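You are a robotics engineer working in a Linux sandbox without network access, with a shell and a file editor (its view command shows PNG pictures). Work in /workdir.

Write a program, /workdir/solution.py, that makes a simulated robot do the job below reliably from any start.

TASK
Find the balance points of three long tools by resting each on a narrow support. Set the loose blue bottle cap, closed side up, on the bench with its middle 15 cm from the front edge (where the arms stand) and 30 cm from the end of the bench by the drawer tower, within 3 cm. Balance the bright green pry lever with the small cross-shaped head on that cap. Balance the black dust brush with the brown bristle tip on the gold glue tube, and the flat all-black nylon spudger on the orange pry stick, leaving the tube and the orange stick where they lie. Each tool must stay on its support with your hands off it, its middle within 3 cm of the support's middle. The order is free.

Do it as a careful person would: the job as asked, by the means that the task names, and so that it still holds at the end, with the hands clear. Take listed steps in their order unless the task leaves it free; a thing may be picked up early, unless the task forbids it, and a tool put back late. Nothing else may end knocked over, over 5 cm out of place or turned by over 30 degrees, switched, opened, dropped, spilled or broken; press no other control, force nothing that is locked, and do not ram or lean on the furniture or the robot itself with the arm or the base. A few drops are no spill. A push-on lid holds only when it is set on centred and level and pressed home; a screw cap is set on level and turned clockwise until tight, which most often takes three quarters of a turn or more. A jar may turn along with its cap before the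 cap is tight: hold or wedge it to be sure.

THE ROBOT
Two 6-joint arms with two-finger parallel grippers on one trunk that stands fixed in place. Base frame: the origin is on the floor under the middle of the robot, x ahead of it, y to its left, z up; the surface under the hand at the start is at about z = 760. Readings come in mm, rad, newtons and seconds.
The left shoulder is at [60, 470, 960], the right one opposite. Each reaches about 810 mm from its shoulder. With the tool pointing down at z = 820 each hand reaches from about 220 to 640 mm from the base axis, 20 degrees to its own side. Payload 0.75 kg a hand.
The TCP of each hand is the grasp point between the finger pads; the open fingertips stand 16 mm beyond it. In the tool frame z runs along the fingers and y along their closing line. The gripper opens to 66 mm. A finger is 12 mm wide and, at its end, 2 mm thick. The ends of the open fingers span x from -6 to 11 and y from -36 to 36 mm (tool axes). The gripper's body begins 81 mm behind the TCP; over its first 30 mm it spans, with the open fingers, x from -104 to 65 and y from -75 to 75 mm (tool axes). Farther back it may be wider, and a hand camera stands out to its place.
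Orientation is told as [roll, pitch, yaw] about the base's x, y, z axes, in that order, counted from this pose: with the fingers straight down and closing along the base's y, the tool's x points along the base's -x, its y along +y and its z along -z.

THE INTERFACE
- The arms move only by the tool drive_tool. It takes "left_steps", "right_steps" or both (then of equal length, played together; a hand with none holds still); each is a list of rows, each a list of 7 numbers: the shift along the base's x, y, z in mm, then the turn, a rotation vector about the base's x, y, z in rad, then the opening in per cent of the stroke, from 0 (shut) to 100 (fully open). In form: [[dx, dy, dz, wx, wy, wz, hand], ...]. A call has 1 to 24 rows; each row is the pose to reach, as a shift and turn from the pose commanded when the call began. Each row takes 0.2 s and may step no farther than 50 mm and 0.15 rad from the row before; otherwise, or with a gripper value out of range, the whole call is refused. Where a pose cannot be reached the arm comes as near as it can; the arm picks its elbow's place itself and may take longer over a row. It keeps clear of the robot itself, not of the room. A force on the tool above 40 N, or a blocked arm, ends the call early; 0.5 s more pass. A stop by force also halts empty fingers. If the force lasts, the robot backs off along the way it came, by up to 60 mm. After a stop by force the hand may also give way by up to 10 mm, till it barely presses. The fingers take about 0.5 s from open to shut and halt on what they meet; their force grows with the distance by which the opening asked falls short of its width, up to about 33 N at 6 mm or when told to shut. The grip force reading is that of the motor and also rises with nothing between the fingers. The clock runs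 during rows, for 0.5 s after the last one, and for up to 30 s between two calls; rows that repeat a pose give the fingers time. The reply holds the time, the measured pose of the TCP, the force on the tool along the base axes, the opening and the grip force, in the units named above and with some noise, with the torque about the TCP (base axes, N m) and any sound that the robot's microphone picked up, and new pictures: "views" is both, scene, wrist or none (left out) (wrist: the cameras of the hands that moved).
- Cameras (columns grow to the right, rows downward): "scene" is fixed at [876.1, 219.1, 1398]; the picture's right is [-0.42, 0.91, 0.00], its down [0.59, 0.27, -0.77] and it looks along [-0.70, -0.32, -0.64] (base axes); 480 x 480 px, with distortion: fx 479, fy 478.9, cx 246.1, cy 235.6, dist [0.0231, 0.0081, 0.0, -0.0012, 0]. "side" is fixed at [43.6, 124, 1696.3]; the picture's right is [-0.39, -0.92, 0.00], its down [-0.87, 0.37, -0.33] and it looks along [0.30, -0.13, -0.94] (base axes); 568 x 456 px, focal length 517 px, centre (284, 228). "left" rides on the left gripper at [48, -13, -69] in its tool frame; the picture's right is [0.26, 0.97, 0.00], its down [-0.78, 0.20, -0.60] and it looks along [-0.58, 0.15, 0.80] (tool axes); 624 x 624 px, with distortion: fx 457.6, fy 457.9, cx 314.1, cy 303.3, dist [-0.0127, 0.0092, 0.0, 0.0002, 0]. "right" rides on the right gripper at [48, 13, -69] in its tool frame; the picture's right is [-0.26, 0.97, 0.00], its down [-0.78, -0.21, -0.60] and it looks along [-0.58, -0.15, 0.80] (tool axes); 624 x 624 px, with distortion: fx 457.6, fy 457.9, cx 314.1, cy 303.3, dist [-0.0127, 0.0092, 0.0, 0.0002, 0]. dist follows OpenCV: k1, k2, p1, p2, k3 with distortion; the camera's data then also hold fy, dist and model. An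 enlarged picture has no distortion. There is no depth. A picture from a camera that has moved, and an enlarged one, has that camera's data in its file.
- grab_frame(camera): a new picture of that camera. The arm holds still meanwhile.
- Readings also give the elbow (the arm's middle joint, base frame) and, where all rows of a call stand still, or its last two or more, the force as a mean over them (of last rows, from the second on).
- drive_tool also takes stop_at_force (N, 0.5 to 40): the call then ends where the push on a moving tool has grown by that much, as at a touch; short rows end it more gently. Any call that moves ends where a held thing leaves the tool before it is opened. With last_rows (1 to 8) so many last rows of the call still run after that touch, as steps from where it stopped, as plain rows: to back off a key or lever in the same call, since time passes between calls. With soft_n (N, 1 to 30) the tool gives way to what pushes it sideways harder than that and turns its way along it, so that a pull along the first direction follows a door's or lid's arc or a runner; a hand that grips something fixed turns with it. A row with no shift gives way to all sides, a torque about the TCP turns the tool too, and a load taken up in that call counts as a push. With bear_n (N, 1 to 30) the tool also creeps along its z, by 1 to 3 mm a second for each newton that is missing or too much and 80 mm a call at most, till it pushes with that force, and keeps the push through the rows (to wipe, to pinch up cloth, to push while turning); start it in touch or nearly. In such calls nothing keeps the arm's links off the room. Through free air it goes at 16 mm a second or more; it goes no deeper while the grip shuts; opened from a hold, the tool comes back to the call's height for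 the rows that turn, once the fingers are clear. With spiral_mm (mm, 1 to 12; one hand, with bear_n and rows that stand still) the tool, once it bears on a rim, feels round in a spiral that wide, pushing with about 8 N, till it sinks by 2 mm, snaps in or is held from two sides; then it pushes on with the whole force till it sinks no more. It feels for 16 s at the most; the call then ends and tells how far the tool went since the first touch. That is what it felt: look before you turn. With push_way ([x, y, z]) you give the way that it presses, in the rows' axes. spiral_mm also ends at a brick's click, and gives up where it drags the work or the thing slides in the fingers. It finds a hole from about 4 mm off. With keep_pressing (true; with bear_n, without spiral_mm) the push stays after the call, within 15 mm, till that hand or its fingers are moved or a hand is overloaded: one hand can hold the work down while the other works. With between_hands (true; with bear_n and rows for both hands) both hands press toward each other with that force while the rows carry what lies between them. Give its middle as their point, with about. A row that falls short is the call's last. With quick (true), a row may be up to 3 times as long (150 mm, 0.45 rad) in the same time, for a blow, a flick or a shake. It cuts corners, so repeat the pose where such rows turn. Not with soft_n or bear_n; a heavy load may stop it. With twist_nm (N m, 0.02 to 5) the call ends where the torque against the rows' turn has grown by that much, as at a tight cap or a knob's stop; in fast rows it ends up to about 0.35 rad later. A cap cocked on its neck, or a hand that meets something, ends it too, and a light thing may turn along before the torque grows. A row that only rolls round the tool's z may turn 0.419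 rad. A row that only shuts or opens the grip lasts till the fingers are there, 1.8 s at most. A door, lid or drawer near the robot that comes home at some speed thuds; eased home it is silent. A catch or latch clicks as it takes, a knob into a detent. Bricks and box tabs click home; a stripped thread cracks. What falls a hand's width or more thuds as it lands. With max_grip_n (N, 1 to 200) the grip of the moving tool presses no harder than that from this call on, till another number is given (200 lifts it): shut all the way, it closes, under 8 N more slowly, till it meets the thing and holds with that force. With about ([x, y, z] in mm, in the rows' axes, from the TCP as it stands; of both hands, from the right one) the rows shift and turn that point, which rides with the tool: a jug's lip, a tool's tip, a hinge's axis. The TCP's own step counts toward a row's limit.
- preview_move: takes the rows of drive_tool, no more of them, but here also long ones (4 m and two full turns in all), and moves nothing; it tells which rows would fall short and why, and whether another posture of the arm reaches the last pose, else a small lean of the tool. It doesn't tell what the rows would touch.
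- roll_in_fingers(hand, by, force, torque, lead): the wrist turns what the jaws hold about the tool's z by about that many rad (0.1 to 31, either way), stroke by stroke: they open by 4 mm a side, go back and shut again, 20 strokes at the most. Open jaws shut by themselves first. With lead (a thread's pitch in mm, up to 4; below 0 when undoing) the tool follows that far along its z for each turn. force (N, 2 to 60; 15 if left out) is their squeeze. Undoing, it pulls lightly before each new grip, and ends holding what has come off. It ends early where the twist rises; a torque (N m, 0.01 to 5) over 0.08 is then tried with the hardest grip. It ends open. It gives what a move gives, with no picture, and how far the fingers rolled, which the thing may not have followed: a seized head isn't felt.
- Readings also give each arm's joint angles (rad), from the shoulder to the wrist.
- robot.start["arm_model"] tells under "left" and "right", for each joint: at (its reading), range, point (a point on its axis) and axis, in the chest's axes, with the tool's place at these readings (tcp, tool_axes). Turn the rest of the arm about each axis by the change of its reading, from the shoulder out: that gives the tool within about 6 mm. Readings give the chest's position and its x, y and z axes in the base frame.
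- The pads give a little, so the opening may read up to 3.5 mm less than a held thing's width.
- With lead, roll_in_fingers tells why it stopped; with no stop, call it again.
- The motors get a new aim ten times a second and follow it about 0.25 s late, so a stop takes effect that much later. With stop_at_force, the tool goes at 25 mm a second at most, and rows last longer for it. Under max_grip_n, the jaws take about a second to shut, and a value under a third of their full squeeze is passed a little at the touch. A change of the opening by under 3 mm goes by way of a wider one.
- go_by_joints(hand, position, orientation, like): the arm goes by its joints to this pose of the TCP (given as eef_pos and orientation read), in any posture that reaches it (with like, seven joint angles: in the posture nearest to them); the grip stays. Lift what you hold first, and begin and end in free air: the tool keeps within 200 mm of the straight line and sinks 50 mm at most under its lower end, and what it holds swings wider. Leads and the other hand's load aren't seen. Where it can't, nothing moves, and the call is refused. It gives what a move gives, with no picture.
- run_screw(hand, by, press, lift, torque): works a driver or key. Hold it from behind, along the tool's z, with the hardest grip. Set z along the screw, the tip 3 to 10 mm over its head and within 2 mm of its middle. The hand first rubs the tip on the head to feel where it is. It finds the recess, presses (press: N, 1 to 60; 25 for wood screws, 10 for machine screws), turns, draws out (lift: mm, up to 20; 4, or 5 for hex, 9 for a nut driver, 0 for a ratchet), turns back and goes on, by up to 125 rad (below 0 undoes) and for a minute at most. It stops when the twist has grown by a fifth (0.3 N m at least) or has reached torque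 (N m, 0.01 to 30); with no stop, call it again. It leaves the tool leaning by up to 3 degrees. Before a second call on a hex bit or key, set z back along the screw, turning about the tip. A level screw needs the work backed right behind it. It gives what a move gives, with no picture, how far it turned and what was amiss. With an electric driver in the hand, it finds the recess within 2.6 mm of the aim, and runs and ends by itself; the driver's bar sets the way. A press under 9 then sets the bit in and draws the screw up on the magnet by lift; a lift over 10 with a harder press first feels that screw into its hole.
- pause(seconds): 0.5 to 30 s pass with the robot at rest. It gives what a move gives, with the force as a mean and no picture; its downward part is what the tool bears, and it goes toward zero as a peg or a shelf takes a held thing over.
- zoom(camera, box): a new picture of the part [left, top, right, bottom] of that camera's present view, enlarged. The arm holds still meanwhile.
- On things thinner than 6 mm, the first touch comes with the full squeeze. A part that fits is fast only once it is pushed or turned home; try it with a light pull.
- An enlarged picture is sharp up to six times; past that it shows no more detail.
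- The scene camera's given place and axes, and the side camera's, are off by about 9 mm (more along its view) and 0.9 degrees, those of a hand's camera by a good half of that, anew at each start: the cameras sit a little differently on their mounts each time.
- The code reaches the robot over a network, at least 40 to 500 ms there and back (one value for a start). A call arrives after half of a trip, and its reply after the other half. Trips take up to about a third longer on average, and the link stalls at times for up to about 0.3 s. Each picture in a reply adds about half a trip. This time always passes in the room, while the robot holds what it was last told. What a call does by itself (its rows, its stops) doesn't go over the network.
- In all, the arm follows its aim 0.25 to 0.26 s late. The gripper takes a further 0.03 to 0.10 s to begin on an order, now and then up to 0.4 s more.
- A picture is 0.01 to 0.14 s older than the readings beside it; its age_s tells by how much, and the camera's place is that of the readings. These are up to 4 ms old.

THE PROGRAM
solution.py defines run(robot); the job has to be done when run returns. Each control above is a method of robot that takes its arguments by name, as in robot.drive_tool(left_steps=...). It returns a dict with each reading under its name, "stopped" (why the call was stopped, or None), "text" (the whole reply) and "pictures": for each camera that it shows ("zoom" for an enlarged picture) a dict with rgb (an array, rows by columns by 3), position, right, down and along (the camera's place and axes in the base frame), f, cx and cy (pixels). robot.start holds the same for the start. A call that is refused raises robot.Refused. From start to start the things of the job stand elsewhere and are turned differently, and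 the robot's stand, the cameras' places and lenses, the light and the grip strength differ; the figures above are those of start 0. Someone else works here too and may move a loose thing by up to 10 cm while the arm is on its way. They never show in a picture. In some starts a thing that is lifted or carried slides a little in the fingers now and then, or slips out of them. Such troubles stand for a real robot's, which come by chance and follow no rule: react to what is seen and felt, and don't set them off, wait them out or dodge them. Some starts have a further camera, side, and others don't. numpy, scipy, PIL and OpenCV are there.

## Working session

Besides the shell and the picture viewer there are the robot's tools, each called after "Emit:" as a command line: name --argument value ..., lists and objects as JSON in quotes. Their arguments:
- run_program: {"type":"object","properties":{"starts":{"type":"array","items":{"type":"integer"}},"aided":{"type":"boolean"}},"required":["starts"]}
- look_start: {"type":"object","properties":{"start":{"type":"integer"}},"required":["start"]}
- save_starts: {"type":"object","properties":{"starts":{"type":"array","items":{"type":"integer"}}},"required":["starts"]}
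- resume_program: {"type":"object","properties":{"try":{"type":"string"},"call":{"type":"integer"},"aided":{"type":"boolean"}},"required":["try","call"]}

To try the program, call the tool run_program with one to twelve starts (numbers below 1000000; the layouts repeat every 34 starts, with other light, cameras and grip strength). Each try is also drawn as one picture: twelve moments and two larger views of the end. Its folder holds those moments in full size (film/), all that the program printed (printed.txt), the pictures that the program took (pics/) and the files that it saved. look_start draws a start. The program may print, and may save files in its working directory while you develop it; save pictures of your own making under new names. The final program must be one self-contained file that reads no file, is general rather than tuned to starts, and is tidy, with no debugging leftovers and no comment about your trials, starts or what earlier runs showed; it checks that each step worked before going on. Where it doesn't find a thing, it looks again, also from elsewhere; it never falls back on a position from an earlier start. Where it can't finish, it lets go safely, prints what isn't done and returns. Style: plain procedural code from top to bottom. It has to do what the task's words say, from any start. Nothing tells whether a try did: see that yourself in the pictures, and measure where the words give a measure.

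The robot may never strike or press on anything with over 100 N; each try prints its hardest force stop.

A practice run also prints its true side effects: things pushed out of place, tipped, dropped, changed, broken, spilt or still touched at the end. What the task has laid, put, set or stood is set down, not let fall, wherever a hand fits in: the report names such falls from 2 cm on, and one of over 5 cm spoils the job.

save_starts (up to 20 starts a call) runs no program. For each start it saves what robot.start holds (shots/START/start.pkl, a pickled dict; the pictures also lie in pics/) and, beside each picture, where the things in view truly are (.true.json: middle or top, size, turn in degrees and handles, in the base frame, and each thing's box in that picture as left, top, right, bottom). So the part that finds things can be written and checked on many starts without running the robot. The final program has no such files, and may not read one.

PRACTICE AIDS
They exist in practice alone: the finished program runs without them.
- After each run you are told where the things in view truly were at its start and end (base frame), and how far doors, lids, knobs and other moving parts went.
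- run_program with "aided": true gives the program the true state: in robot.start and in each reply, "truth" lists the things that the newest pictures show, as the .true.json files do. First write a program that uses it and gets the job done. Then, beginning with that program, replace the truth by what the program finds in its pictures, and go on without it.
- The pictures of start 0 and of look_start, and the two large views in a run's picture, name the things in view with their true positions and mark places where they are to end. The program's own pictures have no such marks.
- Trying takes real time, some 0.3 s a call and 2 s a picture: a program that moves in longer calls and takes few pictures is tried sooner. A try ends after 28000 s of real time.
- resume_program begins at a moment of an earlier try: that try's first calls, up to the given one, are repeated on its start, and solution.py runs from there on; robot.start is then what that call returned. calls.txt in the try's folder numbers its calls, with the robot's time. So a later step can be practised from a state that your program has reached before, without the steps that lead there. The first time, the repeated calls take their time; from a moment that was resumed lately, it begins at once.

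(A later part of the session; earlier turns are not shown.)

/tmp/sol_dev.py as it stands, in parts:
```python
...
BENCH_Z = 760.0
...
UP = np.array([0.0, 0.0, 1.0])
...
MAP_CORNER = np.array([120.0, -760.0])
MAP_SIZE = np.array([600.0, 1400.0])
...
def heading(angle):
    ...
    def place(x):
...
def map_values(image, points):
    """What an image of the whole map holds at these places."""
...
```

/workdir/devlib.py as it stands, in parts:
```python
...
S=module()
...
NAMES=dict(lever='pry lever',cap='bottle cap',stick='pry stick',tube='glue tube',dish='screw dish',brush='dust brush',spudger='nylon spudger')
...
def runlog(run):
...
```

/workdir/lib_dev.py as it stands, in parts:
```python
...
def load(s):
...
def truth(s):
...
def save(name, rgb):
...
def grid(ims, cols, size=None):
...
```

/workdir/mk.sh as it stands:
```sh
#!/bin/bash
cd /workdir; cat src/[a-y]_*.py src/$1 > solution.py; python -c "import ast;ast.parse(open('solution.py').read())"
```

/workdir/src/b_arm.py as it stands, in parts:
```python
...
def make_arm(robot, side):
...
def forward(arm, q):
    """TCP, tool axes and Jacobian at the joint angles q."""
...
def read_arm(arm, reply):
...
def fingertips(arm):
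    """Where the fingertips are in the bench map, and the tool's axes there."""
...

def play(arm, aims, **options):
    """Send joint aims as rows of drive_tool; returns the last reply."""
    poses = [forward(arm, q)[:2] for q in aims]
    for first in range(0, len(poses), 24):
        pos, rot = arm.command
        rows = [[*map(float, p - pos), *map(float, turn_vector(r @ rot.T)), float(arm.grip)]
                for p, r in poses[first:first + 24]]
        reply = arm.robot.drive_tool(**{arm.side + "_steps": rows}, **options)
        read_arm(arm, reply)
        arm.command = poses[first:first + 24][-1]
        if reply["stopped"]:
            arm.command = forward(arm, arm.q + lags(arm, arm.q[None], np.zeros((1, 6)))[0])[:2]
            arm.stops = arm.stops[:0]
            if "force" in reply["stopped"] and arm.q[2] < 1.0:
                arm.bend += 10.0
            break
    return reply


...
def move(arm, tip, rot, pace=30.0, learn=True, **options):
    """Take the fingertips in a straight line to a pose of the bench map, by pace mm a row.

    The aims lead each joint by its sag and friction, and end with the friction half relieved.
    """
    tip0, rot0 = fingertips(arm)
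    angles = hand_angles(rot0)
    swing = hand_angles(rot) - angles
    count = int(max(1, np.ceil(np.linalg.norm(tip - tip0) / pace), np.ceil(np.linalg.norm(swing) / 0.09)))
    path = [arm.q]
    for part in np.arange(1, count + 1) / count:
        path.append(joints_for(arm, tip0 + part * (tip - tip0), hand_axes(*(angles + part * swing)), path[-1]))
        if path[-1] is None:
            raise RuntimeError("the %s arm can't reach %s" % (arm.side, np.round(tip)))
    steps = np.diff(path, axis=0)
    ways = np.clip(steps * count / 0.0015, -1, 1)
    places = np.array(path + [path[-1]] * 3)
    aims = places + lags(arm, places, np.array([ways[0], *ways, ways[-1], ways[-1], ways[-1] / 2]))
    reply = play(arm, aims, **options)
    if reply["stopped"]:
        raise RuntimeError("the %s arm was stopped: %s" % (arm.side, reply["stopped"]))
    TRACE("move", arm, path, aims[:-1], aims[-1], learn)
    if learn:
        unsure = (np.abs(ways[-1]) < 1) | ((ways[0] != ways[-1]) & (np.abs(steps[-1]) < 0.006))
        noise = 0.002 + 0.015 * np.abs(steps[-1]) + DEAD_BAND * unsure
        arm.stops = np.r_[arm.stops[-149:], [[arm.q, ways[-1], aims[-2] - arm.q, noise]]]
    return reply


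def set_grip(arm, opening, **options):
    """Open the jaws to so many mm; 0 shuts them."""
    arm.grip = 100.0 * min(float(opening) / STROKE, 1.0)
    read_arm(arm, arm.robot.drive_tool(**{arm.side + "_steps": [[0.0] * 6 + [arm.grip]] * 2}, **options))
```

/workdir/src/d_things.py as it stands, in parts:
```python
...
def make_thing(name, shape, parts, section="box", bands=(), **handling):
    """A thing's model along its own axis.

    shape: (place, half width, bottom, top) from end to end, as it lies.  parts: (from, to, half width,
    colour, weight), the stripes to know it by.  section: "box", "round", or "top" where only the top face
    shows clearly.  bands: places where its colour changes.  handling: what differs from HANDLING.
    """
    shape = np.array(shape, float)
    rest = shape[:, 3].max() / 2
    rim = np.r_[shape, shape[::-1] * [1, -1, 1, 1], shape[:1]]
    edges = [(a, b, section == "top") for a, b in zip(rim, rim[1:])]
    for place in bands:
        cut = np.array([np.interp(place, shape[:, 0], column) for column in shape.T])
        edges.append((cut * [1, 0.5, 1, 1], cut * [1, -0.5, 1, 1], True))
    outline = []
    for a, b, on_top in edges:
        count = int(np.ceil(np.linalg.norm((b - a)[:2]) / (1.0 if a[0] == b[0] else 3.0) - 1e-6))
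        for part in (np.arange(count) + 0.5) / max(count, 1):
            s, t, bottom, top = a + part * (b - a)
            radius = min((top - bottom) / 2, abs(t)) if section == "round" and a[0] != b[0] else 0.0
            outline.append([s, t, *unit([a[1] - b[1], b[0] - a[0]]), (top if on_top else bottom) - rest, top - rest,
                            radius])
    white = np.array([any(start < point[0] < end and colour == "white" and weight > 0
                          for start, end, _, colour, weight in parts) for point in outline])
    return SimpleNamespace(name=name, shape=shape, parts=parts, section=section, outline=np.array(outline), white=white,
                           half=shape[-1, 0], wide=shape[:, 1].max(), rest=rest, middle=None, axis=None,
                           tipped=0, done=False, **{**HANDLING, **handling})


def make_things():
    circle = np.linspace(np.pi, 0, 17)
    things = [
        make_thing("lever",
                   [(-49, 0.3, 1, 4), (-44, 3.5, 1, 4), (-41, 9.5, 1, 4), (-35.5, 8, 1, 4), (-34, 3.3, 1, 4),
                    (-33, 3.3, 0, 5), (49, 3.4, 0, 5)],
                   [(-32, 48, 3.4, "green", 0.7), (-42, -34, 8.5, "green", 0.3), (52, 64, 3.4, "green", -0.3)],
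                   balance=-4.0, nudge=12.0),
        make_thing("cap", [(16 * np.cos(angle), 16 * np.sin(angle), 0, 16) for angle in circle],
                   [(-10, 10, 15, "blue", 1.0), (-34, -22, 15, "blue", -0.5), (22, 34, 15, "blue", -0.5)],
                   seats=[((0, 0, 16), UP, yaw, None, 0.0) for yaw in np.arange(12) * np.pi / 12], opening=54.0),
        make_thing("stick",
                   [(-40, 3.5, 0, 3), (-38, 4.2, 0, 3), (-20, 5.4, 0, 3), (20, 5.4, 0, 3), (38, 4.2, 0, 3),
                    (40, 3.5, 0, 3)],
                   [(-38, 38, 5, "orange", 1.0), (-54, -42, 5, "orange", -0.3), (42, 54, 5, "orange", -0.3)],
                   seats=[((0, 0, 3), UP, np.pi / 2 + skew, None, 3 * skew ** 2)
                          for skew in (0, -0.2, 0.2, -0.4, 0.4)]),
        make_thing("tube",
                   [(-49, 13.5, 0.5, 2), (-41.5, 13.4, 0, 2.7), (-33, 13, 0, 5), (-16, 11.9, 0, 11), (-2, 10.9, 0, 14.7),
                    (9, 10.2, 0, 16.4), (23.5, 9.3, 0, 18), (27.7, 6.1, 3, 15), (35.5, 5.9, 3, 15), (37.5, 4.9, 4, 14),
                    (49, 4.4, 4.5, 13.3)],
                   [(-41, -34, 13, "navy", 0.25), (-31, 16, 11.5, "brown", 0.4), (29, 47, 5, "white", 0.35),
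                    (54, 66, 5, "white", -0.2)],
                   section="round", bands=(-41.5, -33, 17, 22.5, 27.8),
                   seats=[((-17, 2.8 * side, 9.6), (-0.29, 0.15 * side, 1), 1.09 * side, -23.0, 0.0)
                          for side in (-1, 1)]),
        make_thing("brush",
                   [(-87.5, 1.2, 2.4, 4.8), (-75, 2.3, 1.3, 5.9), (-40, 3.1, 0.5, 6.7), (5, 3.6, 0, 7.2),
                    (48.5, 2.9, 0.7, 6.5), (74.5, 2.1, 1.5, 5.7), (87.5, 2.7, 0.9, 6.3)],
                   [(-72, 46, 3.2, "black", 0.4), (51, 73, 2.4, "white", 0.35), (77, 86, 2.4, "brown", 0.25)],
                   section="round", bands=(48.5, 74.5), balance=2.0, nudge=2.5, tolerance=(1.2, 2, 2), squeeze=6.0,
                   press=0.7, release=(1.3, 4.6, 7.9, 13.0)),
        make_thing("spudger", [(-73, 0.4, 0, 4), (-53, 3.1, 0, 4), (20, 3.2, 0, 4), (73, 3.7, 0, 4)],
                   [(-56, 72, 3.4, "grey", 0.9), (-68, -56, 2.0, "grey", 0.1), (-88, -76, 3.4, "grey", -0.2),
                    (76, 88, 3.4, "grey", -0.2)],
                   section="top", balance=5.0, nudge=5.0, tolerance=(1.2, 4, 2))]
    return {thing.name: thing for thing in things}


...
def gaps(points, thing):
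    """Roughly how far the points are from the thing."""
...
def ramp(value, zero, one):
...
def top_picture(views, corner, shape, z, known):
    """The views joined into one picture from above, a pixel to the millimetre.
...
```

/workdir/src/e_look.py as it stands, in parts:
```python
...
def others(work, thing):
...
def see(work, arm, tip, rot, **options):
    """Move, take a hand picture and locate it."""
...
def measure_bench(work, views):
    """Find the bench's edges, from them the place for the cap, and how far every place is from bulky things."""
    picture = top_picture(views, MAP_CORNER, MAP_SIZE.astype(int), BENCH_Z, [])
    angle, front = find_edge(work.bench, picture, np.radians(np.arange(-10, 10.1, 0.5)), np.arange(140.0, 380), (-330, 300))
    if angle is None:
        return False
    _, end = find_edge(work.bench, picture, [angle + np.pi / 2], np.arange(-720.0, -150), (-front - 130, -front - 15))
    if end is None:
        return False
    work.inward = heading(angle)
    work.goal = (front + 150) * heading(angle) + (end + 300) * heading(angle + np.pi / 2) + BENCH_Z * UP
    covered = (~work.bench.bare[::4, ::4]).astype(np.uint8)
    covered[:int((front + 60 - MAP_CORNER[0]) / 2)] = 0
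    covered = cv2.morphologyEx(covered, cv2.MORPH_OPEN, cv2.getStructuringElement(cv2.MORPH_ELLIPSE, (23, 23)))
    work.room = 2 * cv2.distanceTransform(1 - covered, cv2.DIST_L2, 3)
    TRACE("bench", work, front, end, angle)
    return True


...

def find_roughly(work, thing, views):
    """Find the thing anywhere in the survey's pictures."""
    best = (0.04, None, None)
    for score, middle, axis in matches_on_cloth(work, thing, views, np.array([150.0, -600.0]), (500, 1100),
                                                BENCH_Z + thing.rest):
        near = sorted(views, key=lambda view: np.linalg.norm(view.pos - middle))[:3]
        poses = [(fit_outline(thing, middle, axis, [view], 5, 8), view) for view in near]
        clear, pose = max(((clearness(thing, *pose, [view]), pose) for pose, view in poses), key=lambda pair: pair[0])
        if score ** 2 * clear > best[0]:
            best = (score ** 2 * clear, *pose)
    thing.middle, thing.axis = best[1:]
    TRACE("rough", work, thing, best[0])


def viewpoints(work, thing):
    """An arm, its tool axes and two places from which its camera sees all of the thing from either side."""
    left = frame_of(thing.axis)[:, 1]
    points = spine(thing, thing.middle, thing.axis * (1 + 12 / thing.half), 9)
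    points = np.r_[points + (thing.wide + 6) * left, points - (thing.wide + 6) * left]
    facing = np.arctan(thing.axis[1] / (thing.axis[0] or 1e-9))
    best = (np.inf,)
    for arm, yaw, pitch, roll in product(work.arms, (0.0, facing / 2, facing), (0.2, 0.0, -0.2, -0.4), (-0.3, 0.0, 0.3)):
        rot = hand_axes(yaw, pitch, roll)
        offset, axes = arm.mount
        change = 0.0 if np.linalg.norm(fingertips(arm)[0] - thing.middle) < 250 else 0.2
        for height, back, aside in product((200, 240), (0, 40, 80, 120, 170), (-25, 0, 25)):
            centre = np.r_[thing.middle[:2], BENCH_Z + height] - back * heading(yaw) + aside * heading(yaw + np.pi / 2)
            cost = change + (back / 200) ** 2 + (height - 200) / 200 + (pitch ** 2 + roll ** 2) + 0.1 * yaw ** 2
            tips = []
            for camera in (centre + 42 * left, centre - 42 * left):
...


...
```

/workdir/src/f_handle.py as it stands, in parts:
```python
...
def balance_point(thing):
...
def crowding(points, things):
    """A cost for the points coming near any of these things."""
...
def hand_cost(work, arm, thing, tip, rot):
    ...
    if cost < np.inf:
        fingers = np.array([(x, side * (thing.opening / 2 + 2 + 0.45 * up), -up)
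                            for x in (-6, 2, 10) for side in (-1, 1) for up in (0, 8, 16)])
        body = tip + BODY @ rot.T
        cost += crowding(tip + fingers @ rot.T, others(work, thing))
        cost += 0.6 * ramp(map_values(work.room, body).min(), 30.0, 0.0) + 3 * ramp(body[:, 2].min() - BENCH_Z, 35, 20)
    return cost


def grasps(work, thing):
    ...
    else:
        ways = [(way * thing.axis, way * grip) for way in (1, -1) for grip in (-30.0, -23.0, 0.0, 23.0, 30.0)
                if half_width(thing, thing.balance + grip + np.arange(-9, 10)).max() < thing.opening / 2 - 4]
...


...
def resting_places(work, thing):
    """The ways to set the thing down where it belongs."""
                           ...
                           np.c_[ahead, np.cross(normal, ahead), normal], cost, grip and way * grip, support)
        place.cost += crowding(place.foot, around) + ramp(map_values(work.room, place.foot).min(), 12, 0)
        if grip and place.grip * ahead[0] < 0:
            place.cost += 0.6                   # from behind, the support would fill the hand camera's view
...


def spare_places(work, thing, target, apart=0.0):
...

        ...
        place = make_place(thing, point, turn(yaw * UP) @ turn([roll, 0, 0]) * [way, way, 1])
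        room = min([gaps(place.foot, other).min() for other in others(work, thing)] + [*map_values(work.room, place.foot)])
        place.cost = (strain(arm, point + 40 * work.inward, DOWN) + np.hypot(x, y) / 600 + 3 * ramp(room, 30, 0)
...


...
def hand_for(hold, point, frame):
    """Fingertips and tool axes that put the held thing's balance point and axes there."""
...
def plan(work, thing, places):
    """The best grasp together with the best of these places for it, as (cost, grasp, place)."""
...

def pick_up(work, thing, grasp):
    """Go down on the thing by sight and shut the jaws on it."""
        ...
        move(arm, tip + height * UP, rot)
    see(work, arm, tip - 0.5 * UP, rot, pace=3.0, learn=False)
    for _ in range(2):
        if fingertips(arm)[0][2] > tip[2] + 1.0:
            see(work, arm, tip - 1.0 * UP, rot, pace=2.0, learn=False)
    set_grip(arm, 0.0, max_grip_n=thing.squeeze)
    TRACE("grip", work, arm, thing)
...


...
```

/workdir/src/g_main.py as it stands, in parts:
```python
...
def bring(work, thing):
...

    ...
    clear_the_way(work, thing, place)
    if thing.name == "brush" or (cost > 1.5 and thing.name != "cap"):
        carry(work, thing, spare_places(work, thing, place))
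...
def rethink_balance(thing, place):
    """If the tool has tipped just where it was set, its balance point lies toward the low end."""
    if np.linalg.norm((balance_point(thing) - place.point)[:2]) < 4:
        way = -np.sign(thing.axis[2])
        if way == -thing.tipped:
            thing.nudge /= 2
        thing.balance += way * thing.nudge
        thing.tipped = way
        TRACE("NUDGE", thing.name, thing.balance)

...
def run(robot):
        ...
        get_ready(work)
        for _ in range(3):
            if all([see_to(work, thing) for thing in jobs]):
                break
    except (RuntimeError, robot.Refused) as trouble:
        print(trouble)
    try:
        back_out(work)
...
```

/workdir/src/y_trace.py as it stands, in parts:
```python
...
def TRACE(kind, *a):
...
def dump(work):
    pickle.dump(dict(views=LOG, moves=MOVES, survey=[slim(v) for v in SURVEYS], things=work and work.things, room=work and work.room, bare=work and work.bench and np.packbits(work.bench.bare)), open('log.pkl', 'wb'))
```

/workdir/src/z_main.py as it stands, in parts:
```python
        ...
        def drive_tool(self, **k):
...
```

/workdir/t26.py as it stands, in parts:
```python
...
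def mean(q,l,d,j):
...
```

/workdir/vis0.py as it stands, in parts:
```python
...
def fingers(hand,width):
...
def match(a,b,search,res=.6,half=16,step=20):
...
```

```bash
cd /workdir && python - <<'E'
def sub(p,a,b,n=1):
    s=open(p).read(); assert s.count(a)>=1,(p,a); open(p,'w').write(s.replace(a,b))
p='src/b_arm.py'
sub(p,'''def play(arm, aims, **options):
    """Send joint aims as rows of drive_tool; returns the last reply."""
    poses = [forward(arm, q)[:2] for q in aims]
''','''def play(arm, poses, **options):
    """Send poses of the TCP as rows of drive_tool; returns the last reply."""
''')
sub(p,"reply = play(arm, aims, **options)","reply = play(arm, [forward(arm, q)[:2] for q in aims], **options)")
sub(p,'''    read_arm(arm, arm.robot.drive_tool(**{arm.side + "_steps": [[0.0] * 6 + [arm.grip]] * 2}, **options))''','''    play(arm, [arm.command] * 2, **options)''')
p='src/f_handle.py'
sub(p,'''def pick_up(''','''def lower(work, arm, tip, rot, slack, pace):
    """Go down by sight to within slack of that pose, aiming deeper while the joints' friction holds the hand up."""
    deeper = 0.0
    for attempt in range(5):
        see(work, arm, tip - deeper * UP, rot, pace=pace, learn=False)
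        short = fingertips(arm)[0][2] - tip[2]
        if short < slack + 0.4 * attempt:
            break
        deeper = min(deeper + max(short - 1.5, 0.0), 9.0)


def pick_up(''')
sub(p,'''    see(work, arm, tip - 0.5 * UP, rot, pace=3.0, learn=False)
    for _ in range(2):
        if fingertips(arm)[0][2] > tip[2] + 1.0:
            see(work, arm, tip - 1.0 * UP, rot, pace=2.0, learn=False)
''','''    lower(work, arm, tip - 0.5 * UP, rot, 1.7, 3.0)
''')
sub(p,'''    for _ in range(3):
        tip, rot = hand_for(hold, place.point - thing.press * UP, place.frame)
        see(work, arm, tip, rot, pace=1.5, learn=False)
        if fingertips(arm)[0][2] < tip[2] + 0.7:
            break
''','''    lower(work, arm, *hand_for(hold, place.point - thing.press * UP, place.frame), 0.7 if place.support else 1.7, 1.5)
''')
sub(p,'''        cost += crowding(tip + fingers @ rot.T, others(work, thing))
''','''        cost += crowding(fingers, others(work, thing)) + 2 * ramp(map_values(work.leeway, fingers).min(), 5.0, 0.0)
''')
sub(p,'''        fingers = np.array([(x, side * (thing.opening / 2 + 2 + 0.45 * up), -up)
                            for x in (-6, 2, 10) for side in (-1, 1) for up in (0, 8, 16)])
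''','''        fingers = tip + [(x, side * (thing.opening / 2 + 2 + 0.45 * up), -up)
                         for x in (-6, 2, 10) for side in (-1, 1) for up in (0, 8, 16)] @ rot.T
''')
sub(p,"for grip in (-30.0, -23.0, 0.0, 23.0, 30.0)","for grip in (-40, -30, -23, 0, 23, 30, 40)")
sub(p,'''        place.cost += crowding(place.foot, around) + ramp(map_values(work.room, place.foot).min(), 12, 0)
''','''        place.cost += crowding(place.foot, around) + 4 * ramp(map_values(work.leeway, place.foot).min(), 10, 0)
        place.cost += sum(ramp(abs(np.cross(axis, ahead)[2]), 0.3, 0.0) for axis in thing.tipped)
''')
sub(p,"[*map_values(work.room, place.foot)])","[*map_values(work.leeway, place.foot)])")
p='src/d_things.py'
sub(p,'''                   seats=[((0, 0, 3), UP, np.pi / 2 + skew, None, 3 * skew ** 2)
                          for skew in (0, -0.2, 0.2, -0.4, 0.4)]),''','''                   seats=[((along, 0, 3), UP, np.pi / 2 + skew, None, abs(skew) + abs(along) / 60)
                          for along in (-16, -8, 0, 8, 16) for skew in np.arange(-15, 15) * np.pi / 30]),''')
sub(p,"tipped=0, done=False","tipped=[], votes=0, done=False")
sub(p,"balance=-4.0, nudge=12.0","balance=-4.0, nudge=4.0")
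sub(p,"balance=2.0, nudge=2.5","balance=2.0, nudge=1.0")
sub(p,"balance=5.0, nudge=5.0","balance=5.0, nudge=2.0")
p='src/g_main.py'
sub(p,'''    """If the tool has tipped just where it was set, its balance point lies toward the low end."""
    if np.linalg.norm((balance_point(thing) - place.point)[:2]) < 4:
        way = -np.sign(thing.axis[2])
        if way == -thing.tipped:
            thing.nudge /= 2
        thing.balance += way * thing.nudge
        thing.tipped = way
''','''    """If the tool has tipped just where it was set, its balance point lies toward the low end, or the seat is bad."""
    if np.linalg.norm((balance_point(thing) - place.point)[:2]) < 4:
        votes = np.clip(thing.votes - np.sign(thing.axis[2]), -3, 3)
        thing.balance += (votes - thing.votes) * thing.nudge
        thing.votes = votes
        thing.tipped.append(place.frame[:, 0])
''')
sub(p,'''                find_roughly(work, thing, views)
            return''','''                find_roughly(work, thing, views)
            find_ridges(work, views)
            return''')
sub(p,'''(cost > 1.5 and thing.name != "cap")''','''(cost > place.cost + 1.5 and thing.name != "cap")''')
p='src/e_look.py'
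sub(p,'''def viewpoints(''','''def find_ridges(work, views):
    """Find how far every place is from anything that would prop a tool up: bulky things, and cords on the cloth."""
    light = top_picture(views, MAP_CORNER, MAP_SIZE.astype(int), BENCH_Z + 4, [])[..., :3].mean(axis=2)
    ridges = cv2.morphologyEx(light, cv2.MORPH_TOPHAT, cv2.getStructuringElement(cv2.MORPH_ELLIPSE, (11, 11))) > 0.35
    spots = np.argwhere(ridges)
    for thing in others(work, None):
        near = gaps(np.c_[MAP_CORNER + spots, np.zeros(len(spots))], thing) < 4 + thing.rest
        ridges[tuple(spots[near].T)] = False
    _, labels, boxes, _ = cv2.connectedComponentsWithStats(ridges.astype(np.uint8))
    ridges &= np.hypot(boxes[:, 2], boxes[:, 3])[labels] > 45
    work.leeway = np.minimum(cv2.distanceTransform((~ridges).astype(np.uint8), cv2.DIST_L2, 3),
                             cv2.resize(work.room, ridges.shape[::-1]))


def viewpoints(''')
p='src/y_trace.py'
sub(p,"room=work and work.room,","room=work and work.room, leeway=work and work.leeway.astype(np.float16),")
E
cat > t42.py <<'E'
# offline planning of the spudger over all layouts with the cord map
from devlib import *
import types,re,sys
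maps={}
for run,key in (('022_start106',(391,-93)),('022_start107',(441,-93)),('022_start108',(441,-43))):
    L=runlog(run); w=types.SimpleNamespace(things=S.make_things(),room=L['room'])
    for l in open(f'runs/{run}/trace.txt'):
        m=re.match(r'rough (\w+) \S+ (.*)',l)
        if m and w.things[m.group(1)].middle is None:
            c,a=eval(m.group(2)); w.things[m.group(1)].middle=np.array(c); w.things[m.group(1)].axis=S.heading(np.radians(a))
    t0=time.time(); S.find_ridges(w,L['survey'])
    T=truth(int(run[9:])%34)
    maps[key]=(w,np.unpackbits(L['bare']).reshape(1200,2800).astype(bool),w.things['stick'].middle[:2]-T['pry stick']['centre'][:2],L)
ims=[]
for s in range(34):
    T=truth(s); rb=types.SimpleNamespace(start=load(s))
    key=tuple(int(round(x)) for x in T['glue tube']['centre'][:2])
    if key not in maps: print(s,'nomap',key); continue
    w,bare,off,L=maps[key]
    work=types.SimpleNamespace(arms=[S.make_arm(rb,'left'),S.make_arm(rb,'right')],things=S.make_things(),room=w.room,leeway=w.leeway,inward=np.array([1.,0,0]),bench=types.SimpleNamespace(bare=bare))
    for n,t in work.things.items():
        if NAMES[n] not in T: continue
        o=T[NAMES[n]]; t.middle=np.array(o['centre'],float)+np.r_[off,0]; t.axis=S.heading(np.radians(o['yaw']+90)); t.middle[2]=760+t.rest
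    work.goal=np.r_[work.things['tube'].middle[:2]-(31,107),760]
    work.things['brush'].middle=None
    t=work.things['spudger']; t0=time.time(); pl=S.resting_places(work,t); c,g,p=S.plan(work,t,pl); st=work.things['stick']
    print(s,'%.1f/%.1f'%(c,p.cost),g.arm.side[0],'g%d'%round(g.grip),'skew %.0f'%np.degrees(np.arcsin(abs(p.frame[:,0]@st.axis))),'s%.0f'%((p.point-st.middle)@st.axis),'lee %.0f'%S.map_values(work.leeway,p.foot).min(),'%.1fs'%(time.time()-t0),end=';  ')
for k,(w,*_) in maps.items(): ims.append(np.dstack([np.clip(w.leeway*10,0,255).astype(np.uint8)]*3)[50:550,150:1300])
save('v/show.png',grid(ims,1,(800,348)))
E
python t42.py
```

```text
0 nomap (391, -43)
1 0.2/0.0 l g23 skew 0 s0 lee 69 0.3s;  2 0.0/0.0 l g23 skew 0 s0 lee 83 0.3s;  3 0.2/0.0 l g-23 skew 0 s0 lee 23 0.3s;  4 4.2/4.0 l g-23 skew 0 s0 lee 0 0.8s;  5 0.2/0.0 l g-23 skew 0 s0 lee 11 0.3s;  6 0.1/0.0 l g23 skew 0 s0 lee 200 0.3s;  7 0.1/0.0 l g23 skew 0 s0 lee 149 0.3s;  8 nomap (441, 57)
9 0.3/0.0 l g-23 skew 0 s0 lee 24 0.3s;  10 0.4/0.0 l g-40 skew 0 s0 lee 12 0.4s;  11 0.3/0.0 l g-23 skew 0 s0 lee 53 0.3s;  12 0.2/0.0 l g-23 skew 0 s0 lee 133 0.4s;  13 0.5/0.4 l g30 skew 24 s0 lee 11 0.3s;  14 0.0/0.0 l g23 skew 0 s0 lee 94 0.3s;  15 0.1/0.0 l g23 skew 0 s0 lee 106 0.3s;  16 0.4/0.0 l g-40 skew 0 s0 lee 17 0.4s;  17 0.1/0.0 l g23 skew 0 s0 lee 198 0.3s;  18 0.0/0.0 l g23 skew 0 s0 lee 67 0.3s;  19 0.0/0.0 l g23 skew 0 s0 lee 137 0.3s;  20 0.2/0.0 l g23 skew 0 s0 lee 74 0.4s;  21 0.1/0.0 l g23 skew 0 s0 lee 72 0.3s;  22 0.1/0.0 l g23 skew 0 s0 lee 70 0.3s;  23 0.0/0.0 l g23 skew 0 s0 lee 127 0.3s;  24 0.0/0.0 l g23 skew 0 s0 lee 122 0.3s;  25 0.2/0.0 l g-23 skew 0 s0 lee 100 0.3s;  26 1.0/0.8 l g40 skew 48 s0 lee 14 0.3s;  27 0.1/0.0 l g23 skew 0 s0 lee 155 0.3s;  28 0.1/0.0 l g23 skew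 0 s0 lee 187 0.3s;  29 0.0/0.0 l g23 skew 0 s0 lee 51 0.3s;  30 nomap (441, -143)
31 1.2/1.0 l g40 skew 48 s8 lee 21 0.4s;  32 0.2/0.0 l g-23 skew 0 s0 lee 133 0.4s;  33 0.2/0.0 l g-23 skew 0 s0 lee 13 0.3s;  
```

View /workdir/v/show.png

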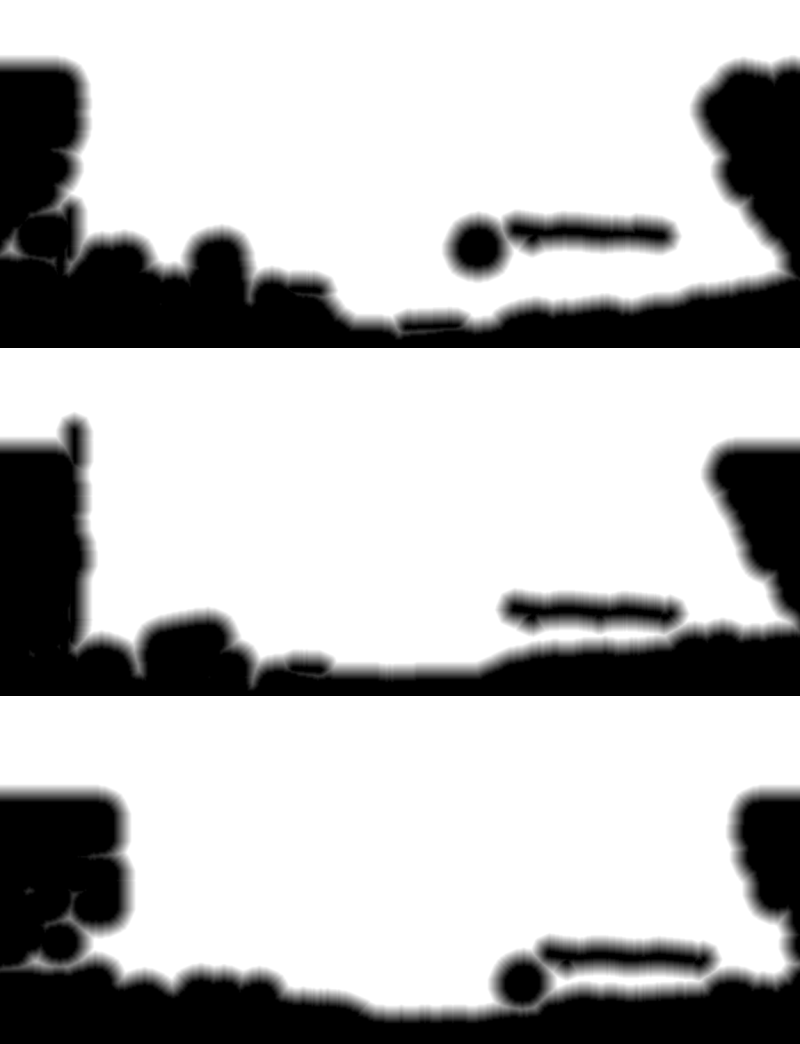

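```bash
cd /workdir && cat > t43.py <<'E'
from devlib import *
import re
ims=[]
for d in sorted(glob.glob('runs/022_*'))[:12]:
    L=runlog(d[5:]); V=L['survey']
    pic=S.top_picture(V,S.MAP_CORNER,S.MAP_SIZE.astype(int),768.,[])
    T=truth(int(d[-3:])%34); c=(np.array(T['glue tube']['centre'][:2])+(124,168)-S.MAP_CORNER).astype(int)
    bare=np.unpackbits(L['bare']).reshape(1200,2800)[::2,::2]
    im=np.clip(np.exp(pic[...,:3])-12,0,255).astype(np.uint8)
    light=pic[...,:3].min(axis=2)
    hat=cv2.morphologyEx(light,cv2.MORPH_TOPHAT,np.ones((95,95)))
    m=cv2.morphologyEx((hat>0.25).astype(np.uint8),cv2.MORPH_OPEN,cv2.getStructuringElement(cv2.MORPH_ELLIPSE,(31,31)))
    a=im.copy(); a[bare==0]=a[bare==0]*0.4+np.array([150,0,0])
    b=im.copy(); b[m>0]=b[m>0]*0.5+np.array([0,120,0])
    sl=np.s_[c[0]-90:c[0]+60,c[1]-75:c[1]+75]
    ims.append(np.vstack([a[sl],b[sl]]))
save('v/show.png',grid(ims,6,(225,450)))
E
python t43.py
```

```text
(no output)
```

View /workdir/v/show.png

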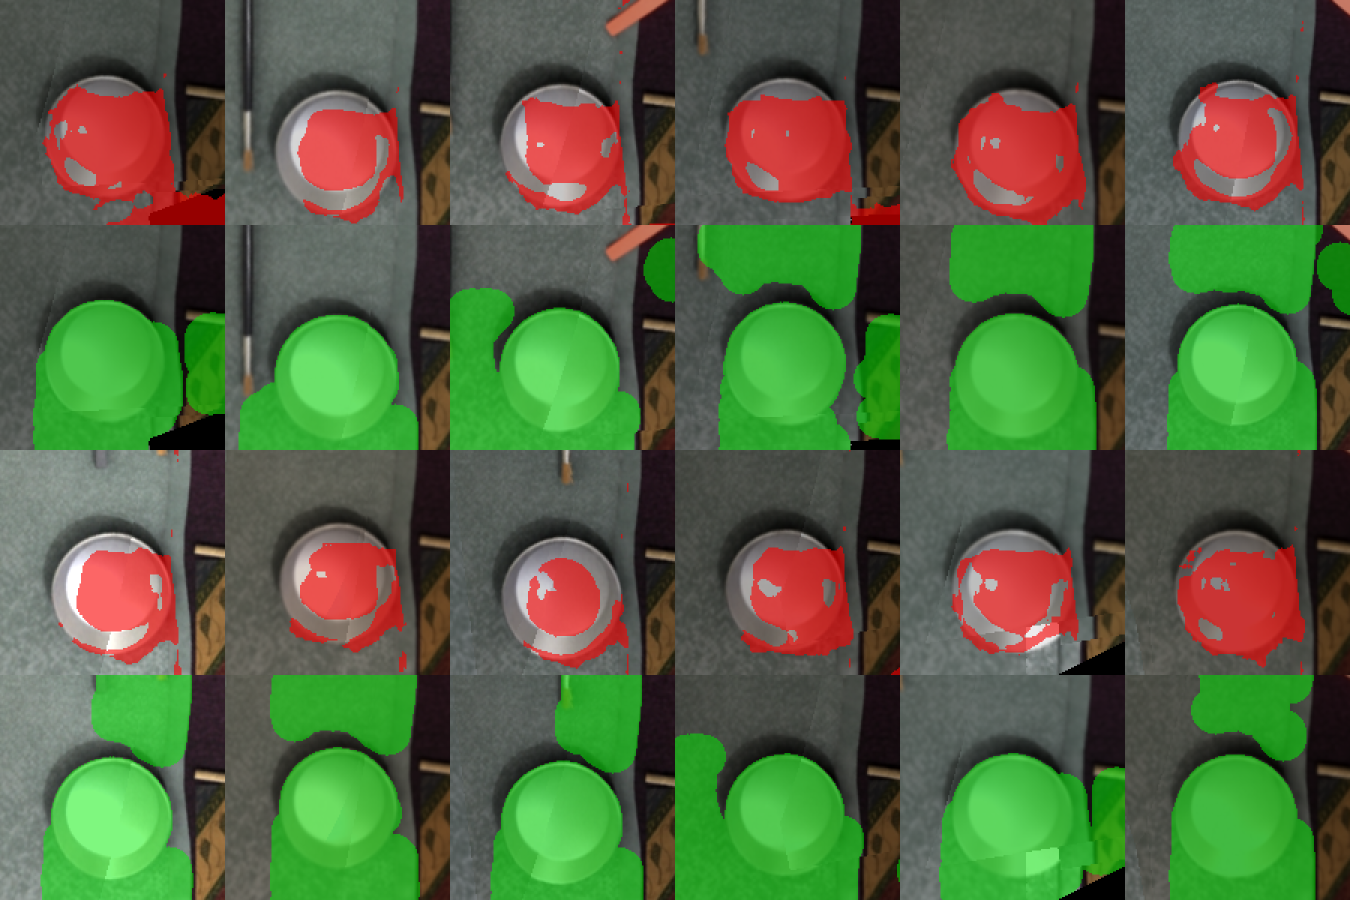

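```bash
cd /workdir && python - <<'E'
import re
def sub(p,a,b,n=1):
    s=open(p).read(); assert s.count(a)>=1,(p,a); open(p,'w').write(s.replace(a,b))
p='src/e_look.py'
s=open(p).read()
i=s.index('def find_ridges'); j=s.index('def viewpoints')
s=s[:i]+'''def map_obstacles(work, views):
    """Find how far every place is from bulky things (room) and from all that would prop a tool up (leeway).

    A bulky thing hides the cloth's grain; a cord on the cloth shows as a long, thin, light line.
    """
    def distances(mask):
        return cv2.distanceTransform((~mask).astype(np.uint8), cv2.DIST_L2, 5)

    shape = MAP_SIZE.astype(int)
    places = np.c_[MAP_CORNER + np.indices(shape).reshape(2, -1).T, np.zeros(shape.prod())]
    foreign = (places - work.goal) @ work.inward > -90
    for thing in others(work, None):
        foreign &= gaps(places, thing) > 4 + thing.rest
    foreign = foreign.reshape(shape)
    covered = foreign & (cv2.blur(work.bench.bare[::2, ::2].astype(np.float32), (15, 15)) < 0.5)
    work.room = distances(distances(~covered) > 17) - 17
    light = top_picture(views, MAP_CORNER, shape, BENCH_Z + 4, [])[..., :3].mean(axis=2)
    disc = cv2.getStructuringElement(cv2.MORPH_ELLIPSE, (11, 11))
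    lines = foreign & (cv2.morphologyEx(light, cv2.MORPH_TOPHAT, disc) > 0.35)
    _, labels, boxes, _ = cv2.connectedComponentsWithStats(lines.astype(np.uint8))
    work.leeway = np.minimum(work.room - 8, distances(lines & (np.hypot(*boxes.T[2:4])[labels] > 45)))


'''+s[j:]
i=s.index('    covered = (~work.bench.bare[::4'); j=s.index('    TRACE("bench"')
s=s[:i]+s[j:]
s=s.replace("Find the bench's edges, from them the place for the cap, and how far every place is from bulky things.","Find the bench's edges, and from them the place for the cap.")
open(p,'w').write(s)
sub('src/g_main.py','find_ridges','map_obstacles')
p='src/f_handle.py'
sub(p,'''                         for x in (-6, 2, 10) for side in (-1, 1) for up in (0, 8, 16)] @ rot.T''','''                         for up in (0, 8, 16) for x in (-6, 2, 10) for side in (-1, 1)] @ rot.T''')
sub(p,"2 * ramp(map_values(work.leeway, fingers).min(), 5.0, 0.0)","ramp(map_values(work.leeway, fingers[:6]).min(), 4.0, 0.0)")
sub(p,"4 * ramp(map_values(work.leeway, place.foot).min(), 10, 0)","8 * ramp(map_values(work.leeway, place.foot).min(), 10, 0) ** 2")
p='src/g_main.py'
sub(p,'''        thing.votes = votes
        thing.tipped.append(place.frame[:, 0])
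''','''        thing.votes = votes
''')
sub(p,'''    """If the tool has tipped just where it was set, its balance point lies toward the low end, or the seat is bad."""
''','''    """Shun a seat that didn't hold.  If the tool has tipped right there, its balance point lies toward the low end."""
    thing.failed.append(place.frame[:, 0])
''')
sub('src/f_handle.py','thing.tipped','thing.failed')
sub('src/d_things.py','tipped=[]','failed=[]')
sub('src/y_trace.py',"room=work and work.room, leeway","goal=work and work.goal, inward=work and work.inward, room=work and work.room.astype(np.float16), leeway")
s=open('t42.py').read()
s=s.replace("    t0=time.time(); S.find_ridges(w,L['survey'])","    w.goal=np.r_[w.things['tube'].middle[:2]-(31,107),760]; w.inward=np.array([1.,0,0]); w.bench=types.SimpleNamespace(bare=np.unpackbits(L['bare']).reshape(1200,2800).astype(bool)); t0=time.time(); S.map_obstacles(w,L['survey']); print(time.time()-t0)")
s=s.replace("print(s,'%.1f/%.1f'","if p.cost>0 or c>0.3: print(s,'%.1f/%.1f'")
open('t42.py','w').write(s)
E
python t42.py
```

```text
0.8176801204681396
0.7413675785064697
0.5876574516296387
0 nomap (391, -43)
2 0.5/0.3 l g23 skew 0 s-16 lee 54 0.4s;  3 0.5/0.0 l g-23 skew 0 s0 lee 24 0.3s;  4 2.2/2.0 l g0 skew 84 s-16 lee 8 0.3s;  8 nomap (441, 57)
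10 0.5/0.0 l g-40 skew 0 s0 lee 10 0.3s;  11 0.7/0.4 l g-23 skew 24 s0 lee 44 0.4s;  13 0.5/0.4 l g30 skew 24 s0 lee 11 0.3s;  16 0.8/0.1 l g-40 skew 0 s-8 lee 10 0.4s;  26 1.0/0.8 l g40 skew 48 s0 lee 15 0.4s;  30 nomap (441, -143)
31 1.7/1.6 l g0 skew 90 s0 lee 39 0.6s;  
```

View /workdir/v/show.png

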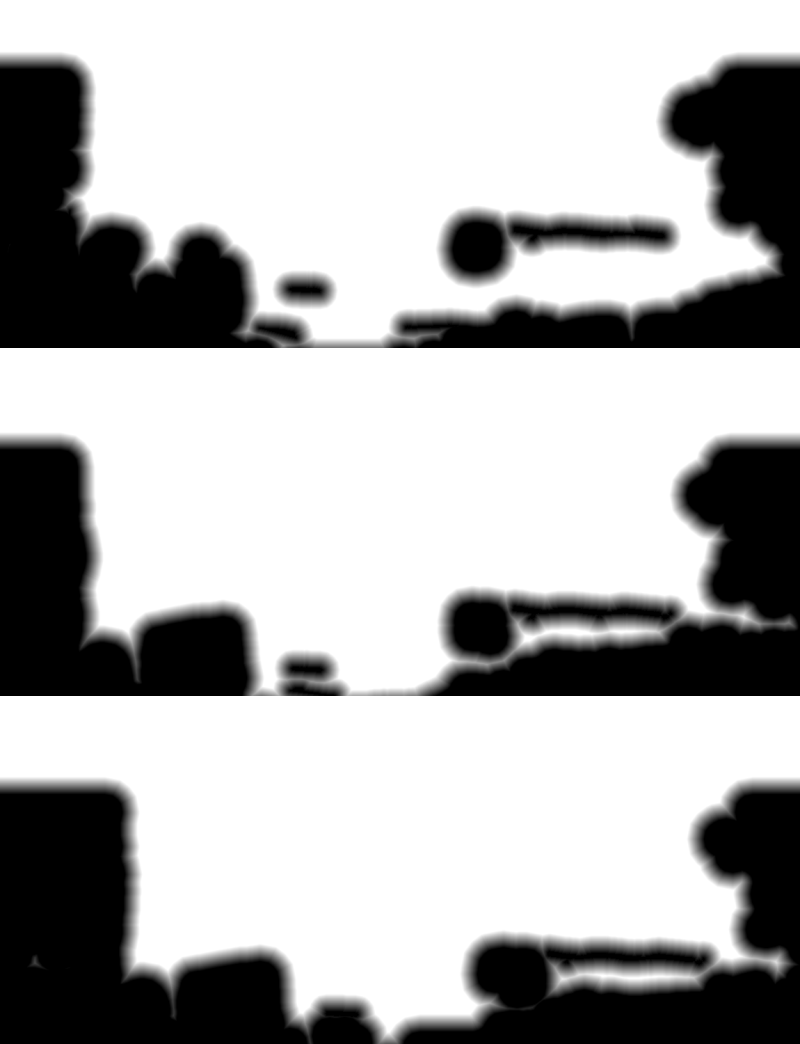

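```bash
cd /workdir && sed -i 's|None, abs(skew) + abs(along) / 60)|None, abs(skew) + skew ** 2 + abs(along) / 30)|' src/d_things.py && python t42.py | tail -4 && ./mk.sh z_main.py
```

```text
0 nomap (391, -43)
2 0.5/0.0 l g23 skew 0 s0 lee 39 0.3s;  3 0.5/0.0 l g-23 skew 0 s0 lee 24 0.3s;  4 4.6/4.4 l g0 skew 84 s-16 lee 8 0.3s;  8 nomap (441, 57)
10 0.5/0.0 l g-40 skew 0 s0 lee 10 0.3s;  11 0.7/0.0 l g23 skew 0 s0 lee 17 0.4s;  13 0.7/0.6 l g30 skew 24 s0 lee 11 0.3s;  16 0.8/0.2 l g23 skew 6 s0 lee 9 0.4s;  26 1.8/1.5 l g40 skew 48 s0 lee 15 0.3s;  30 nomap (441, -143)
31 3.3/2.7 l g40 skew 60 s16 lee 11 0.6s;  
```

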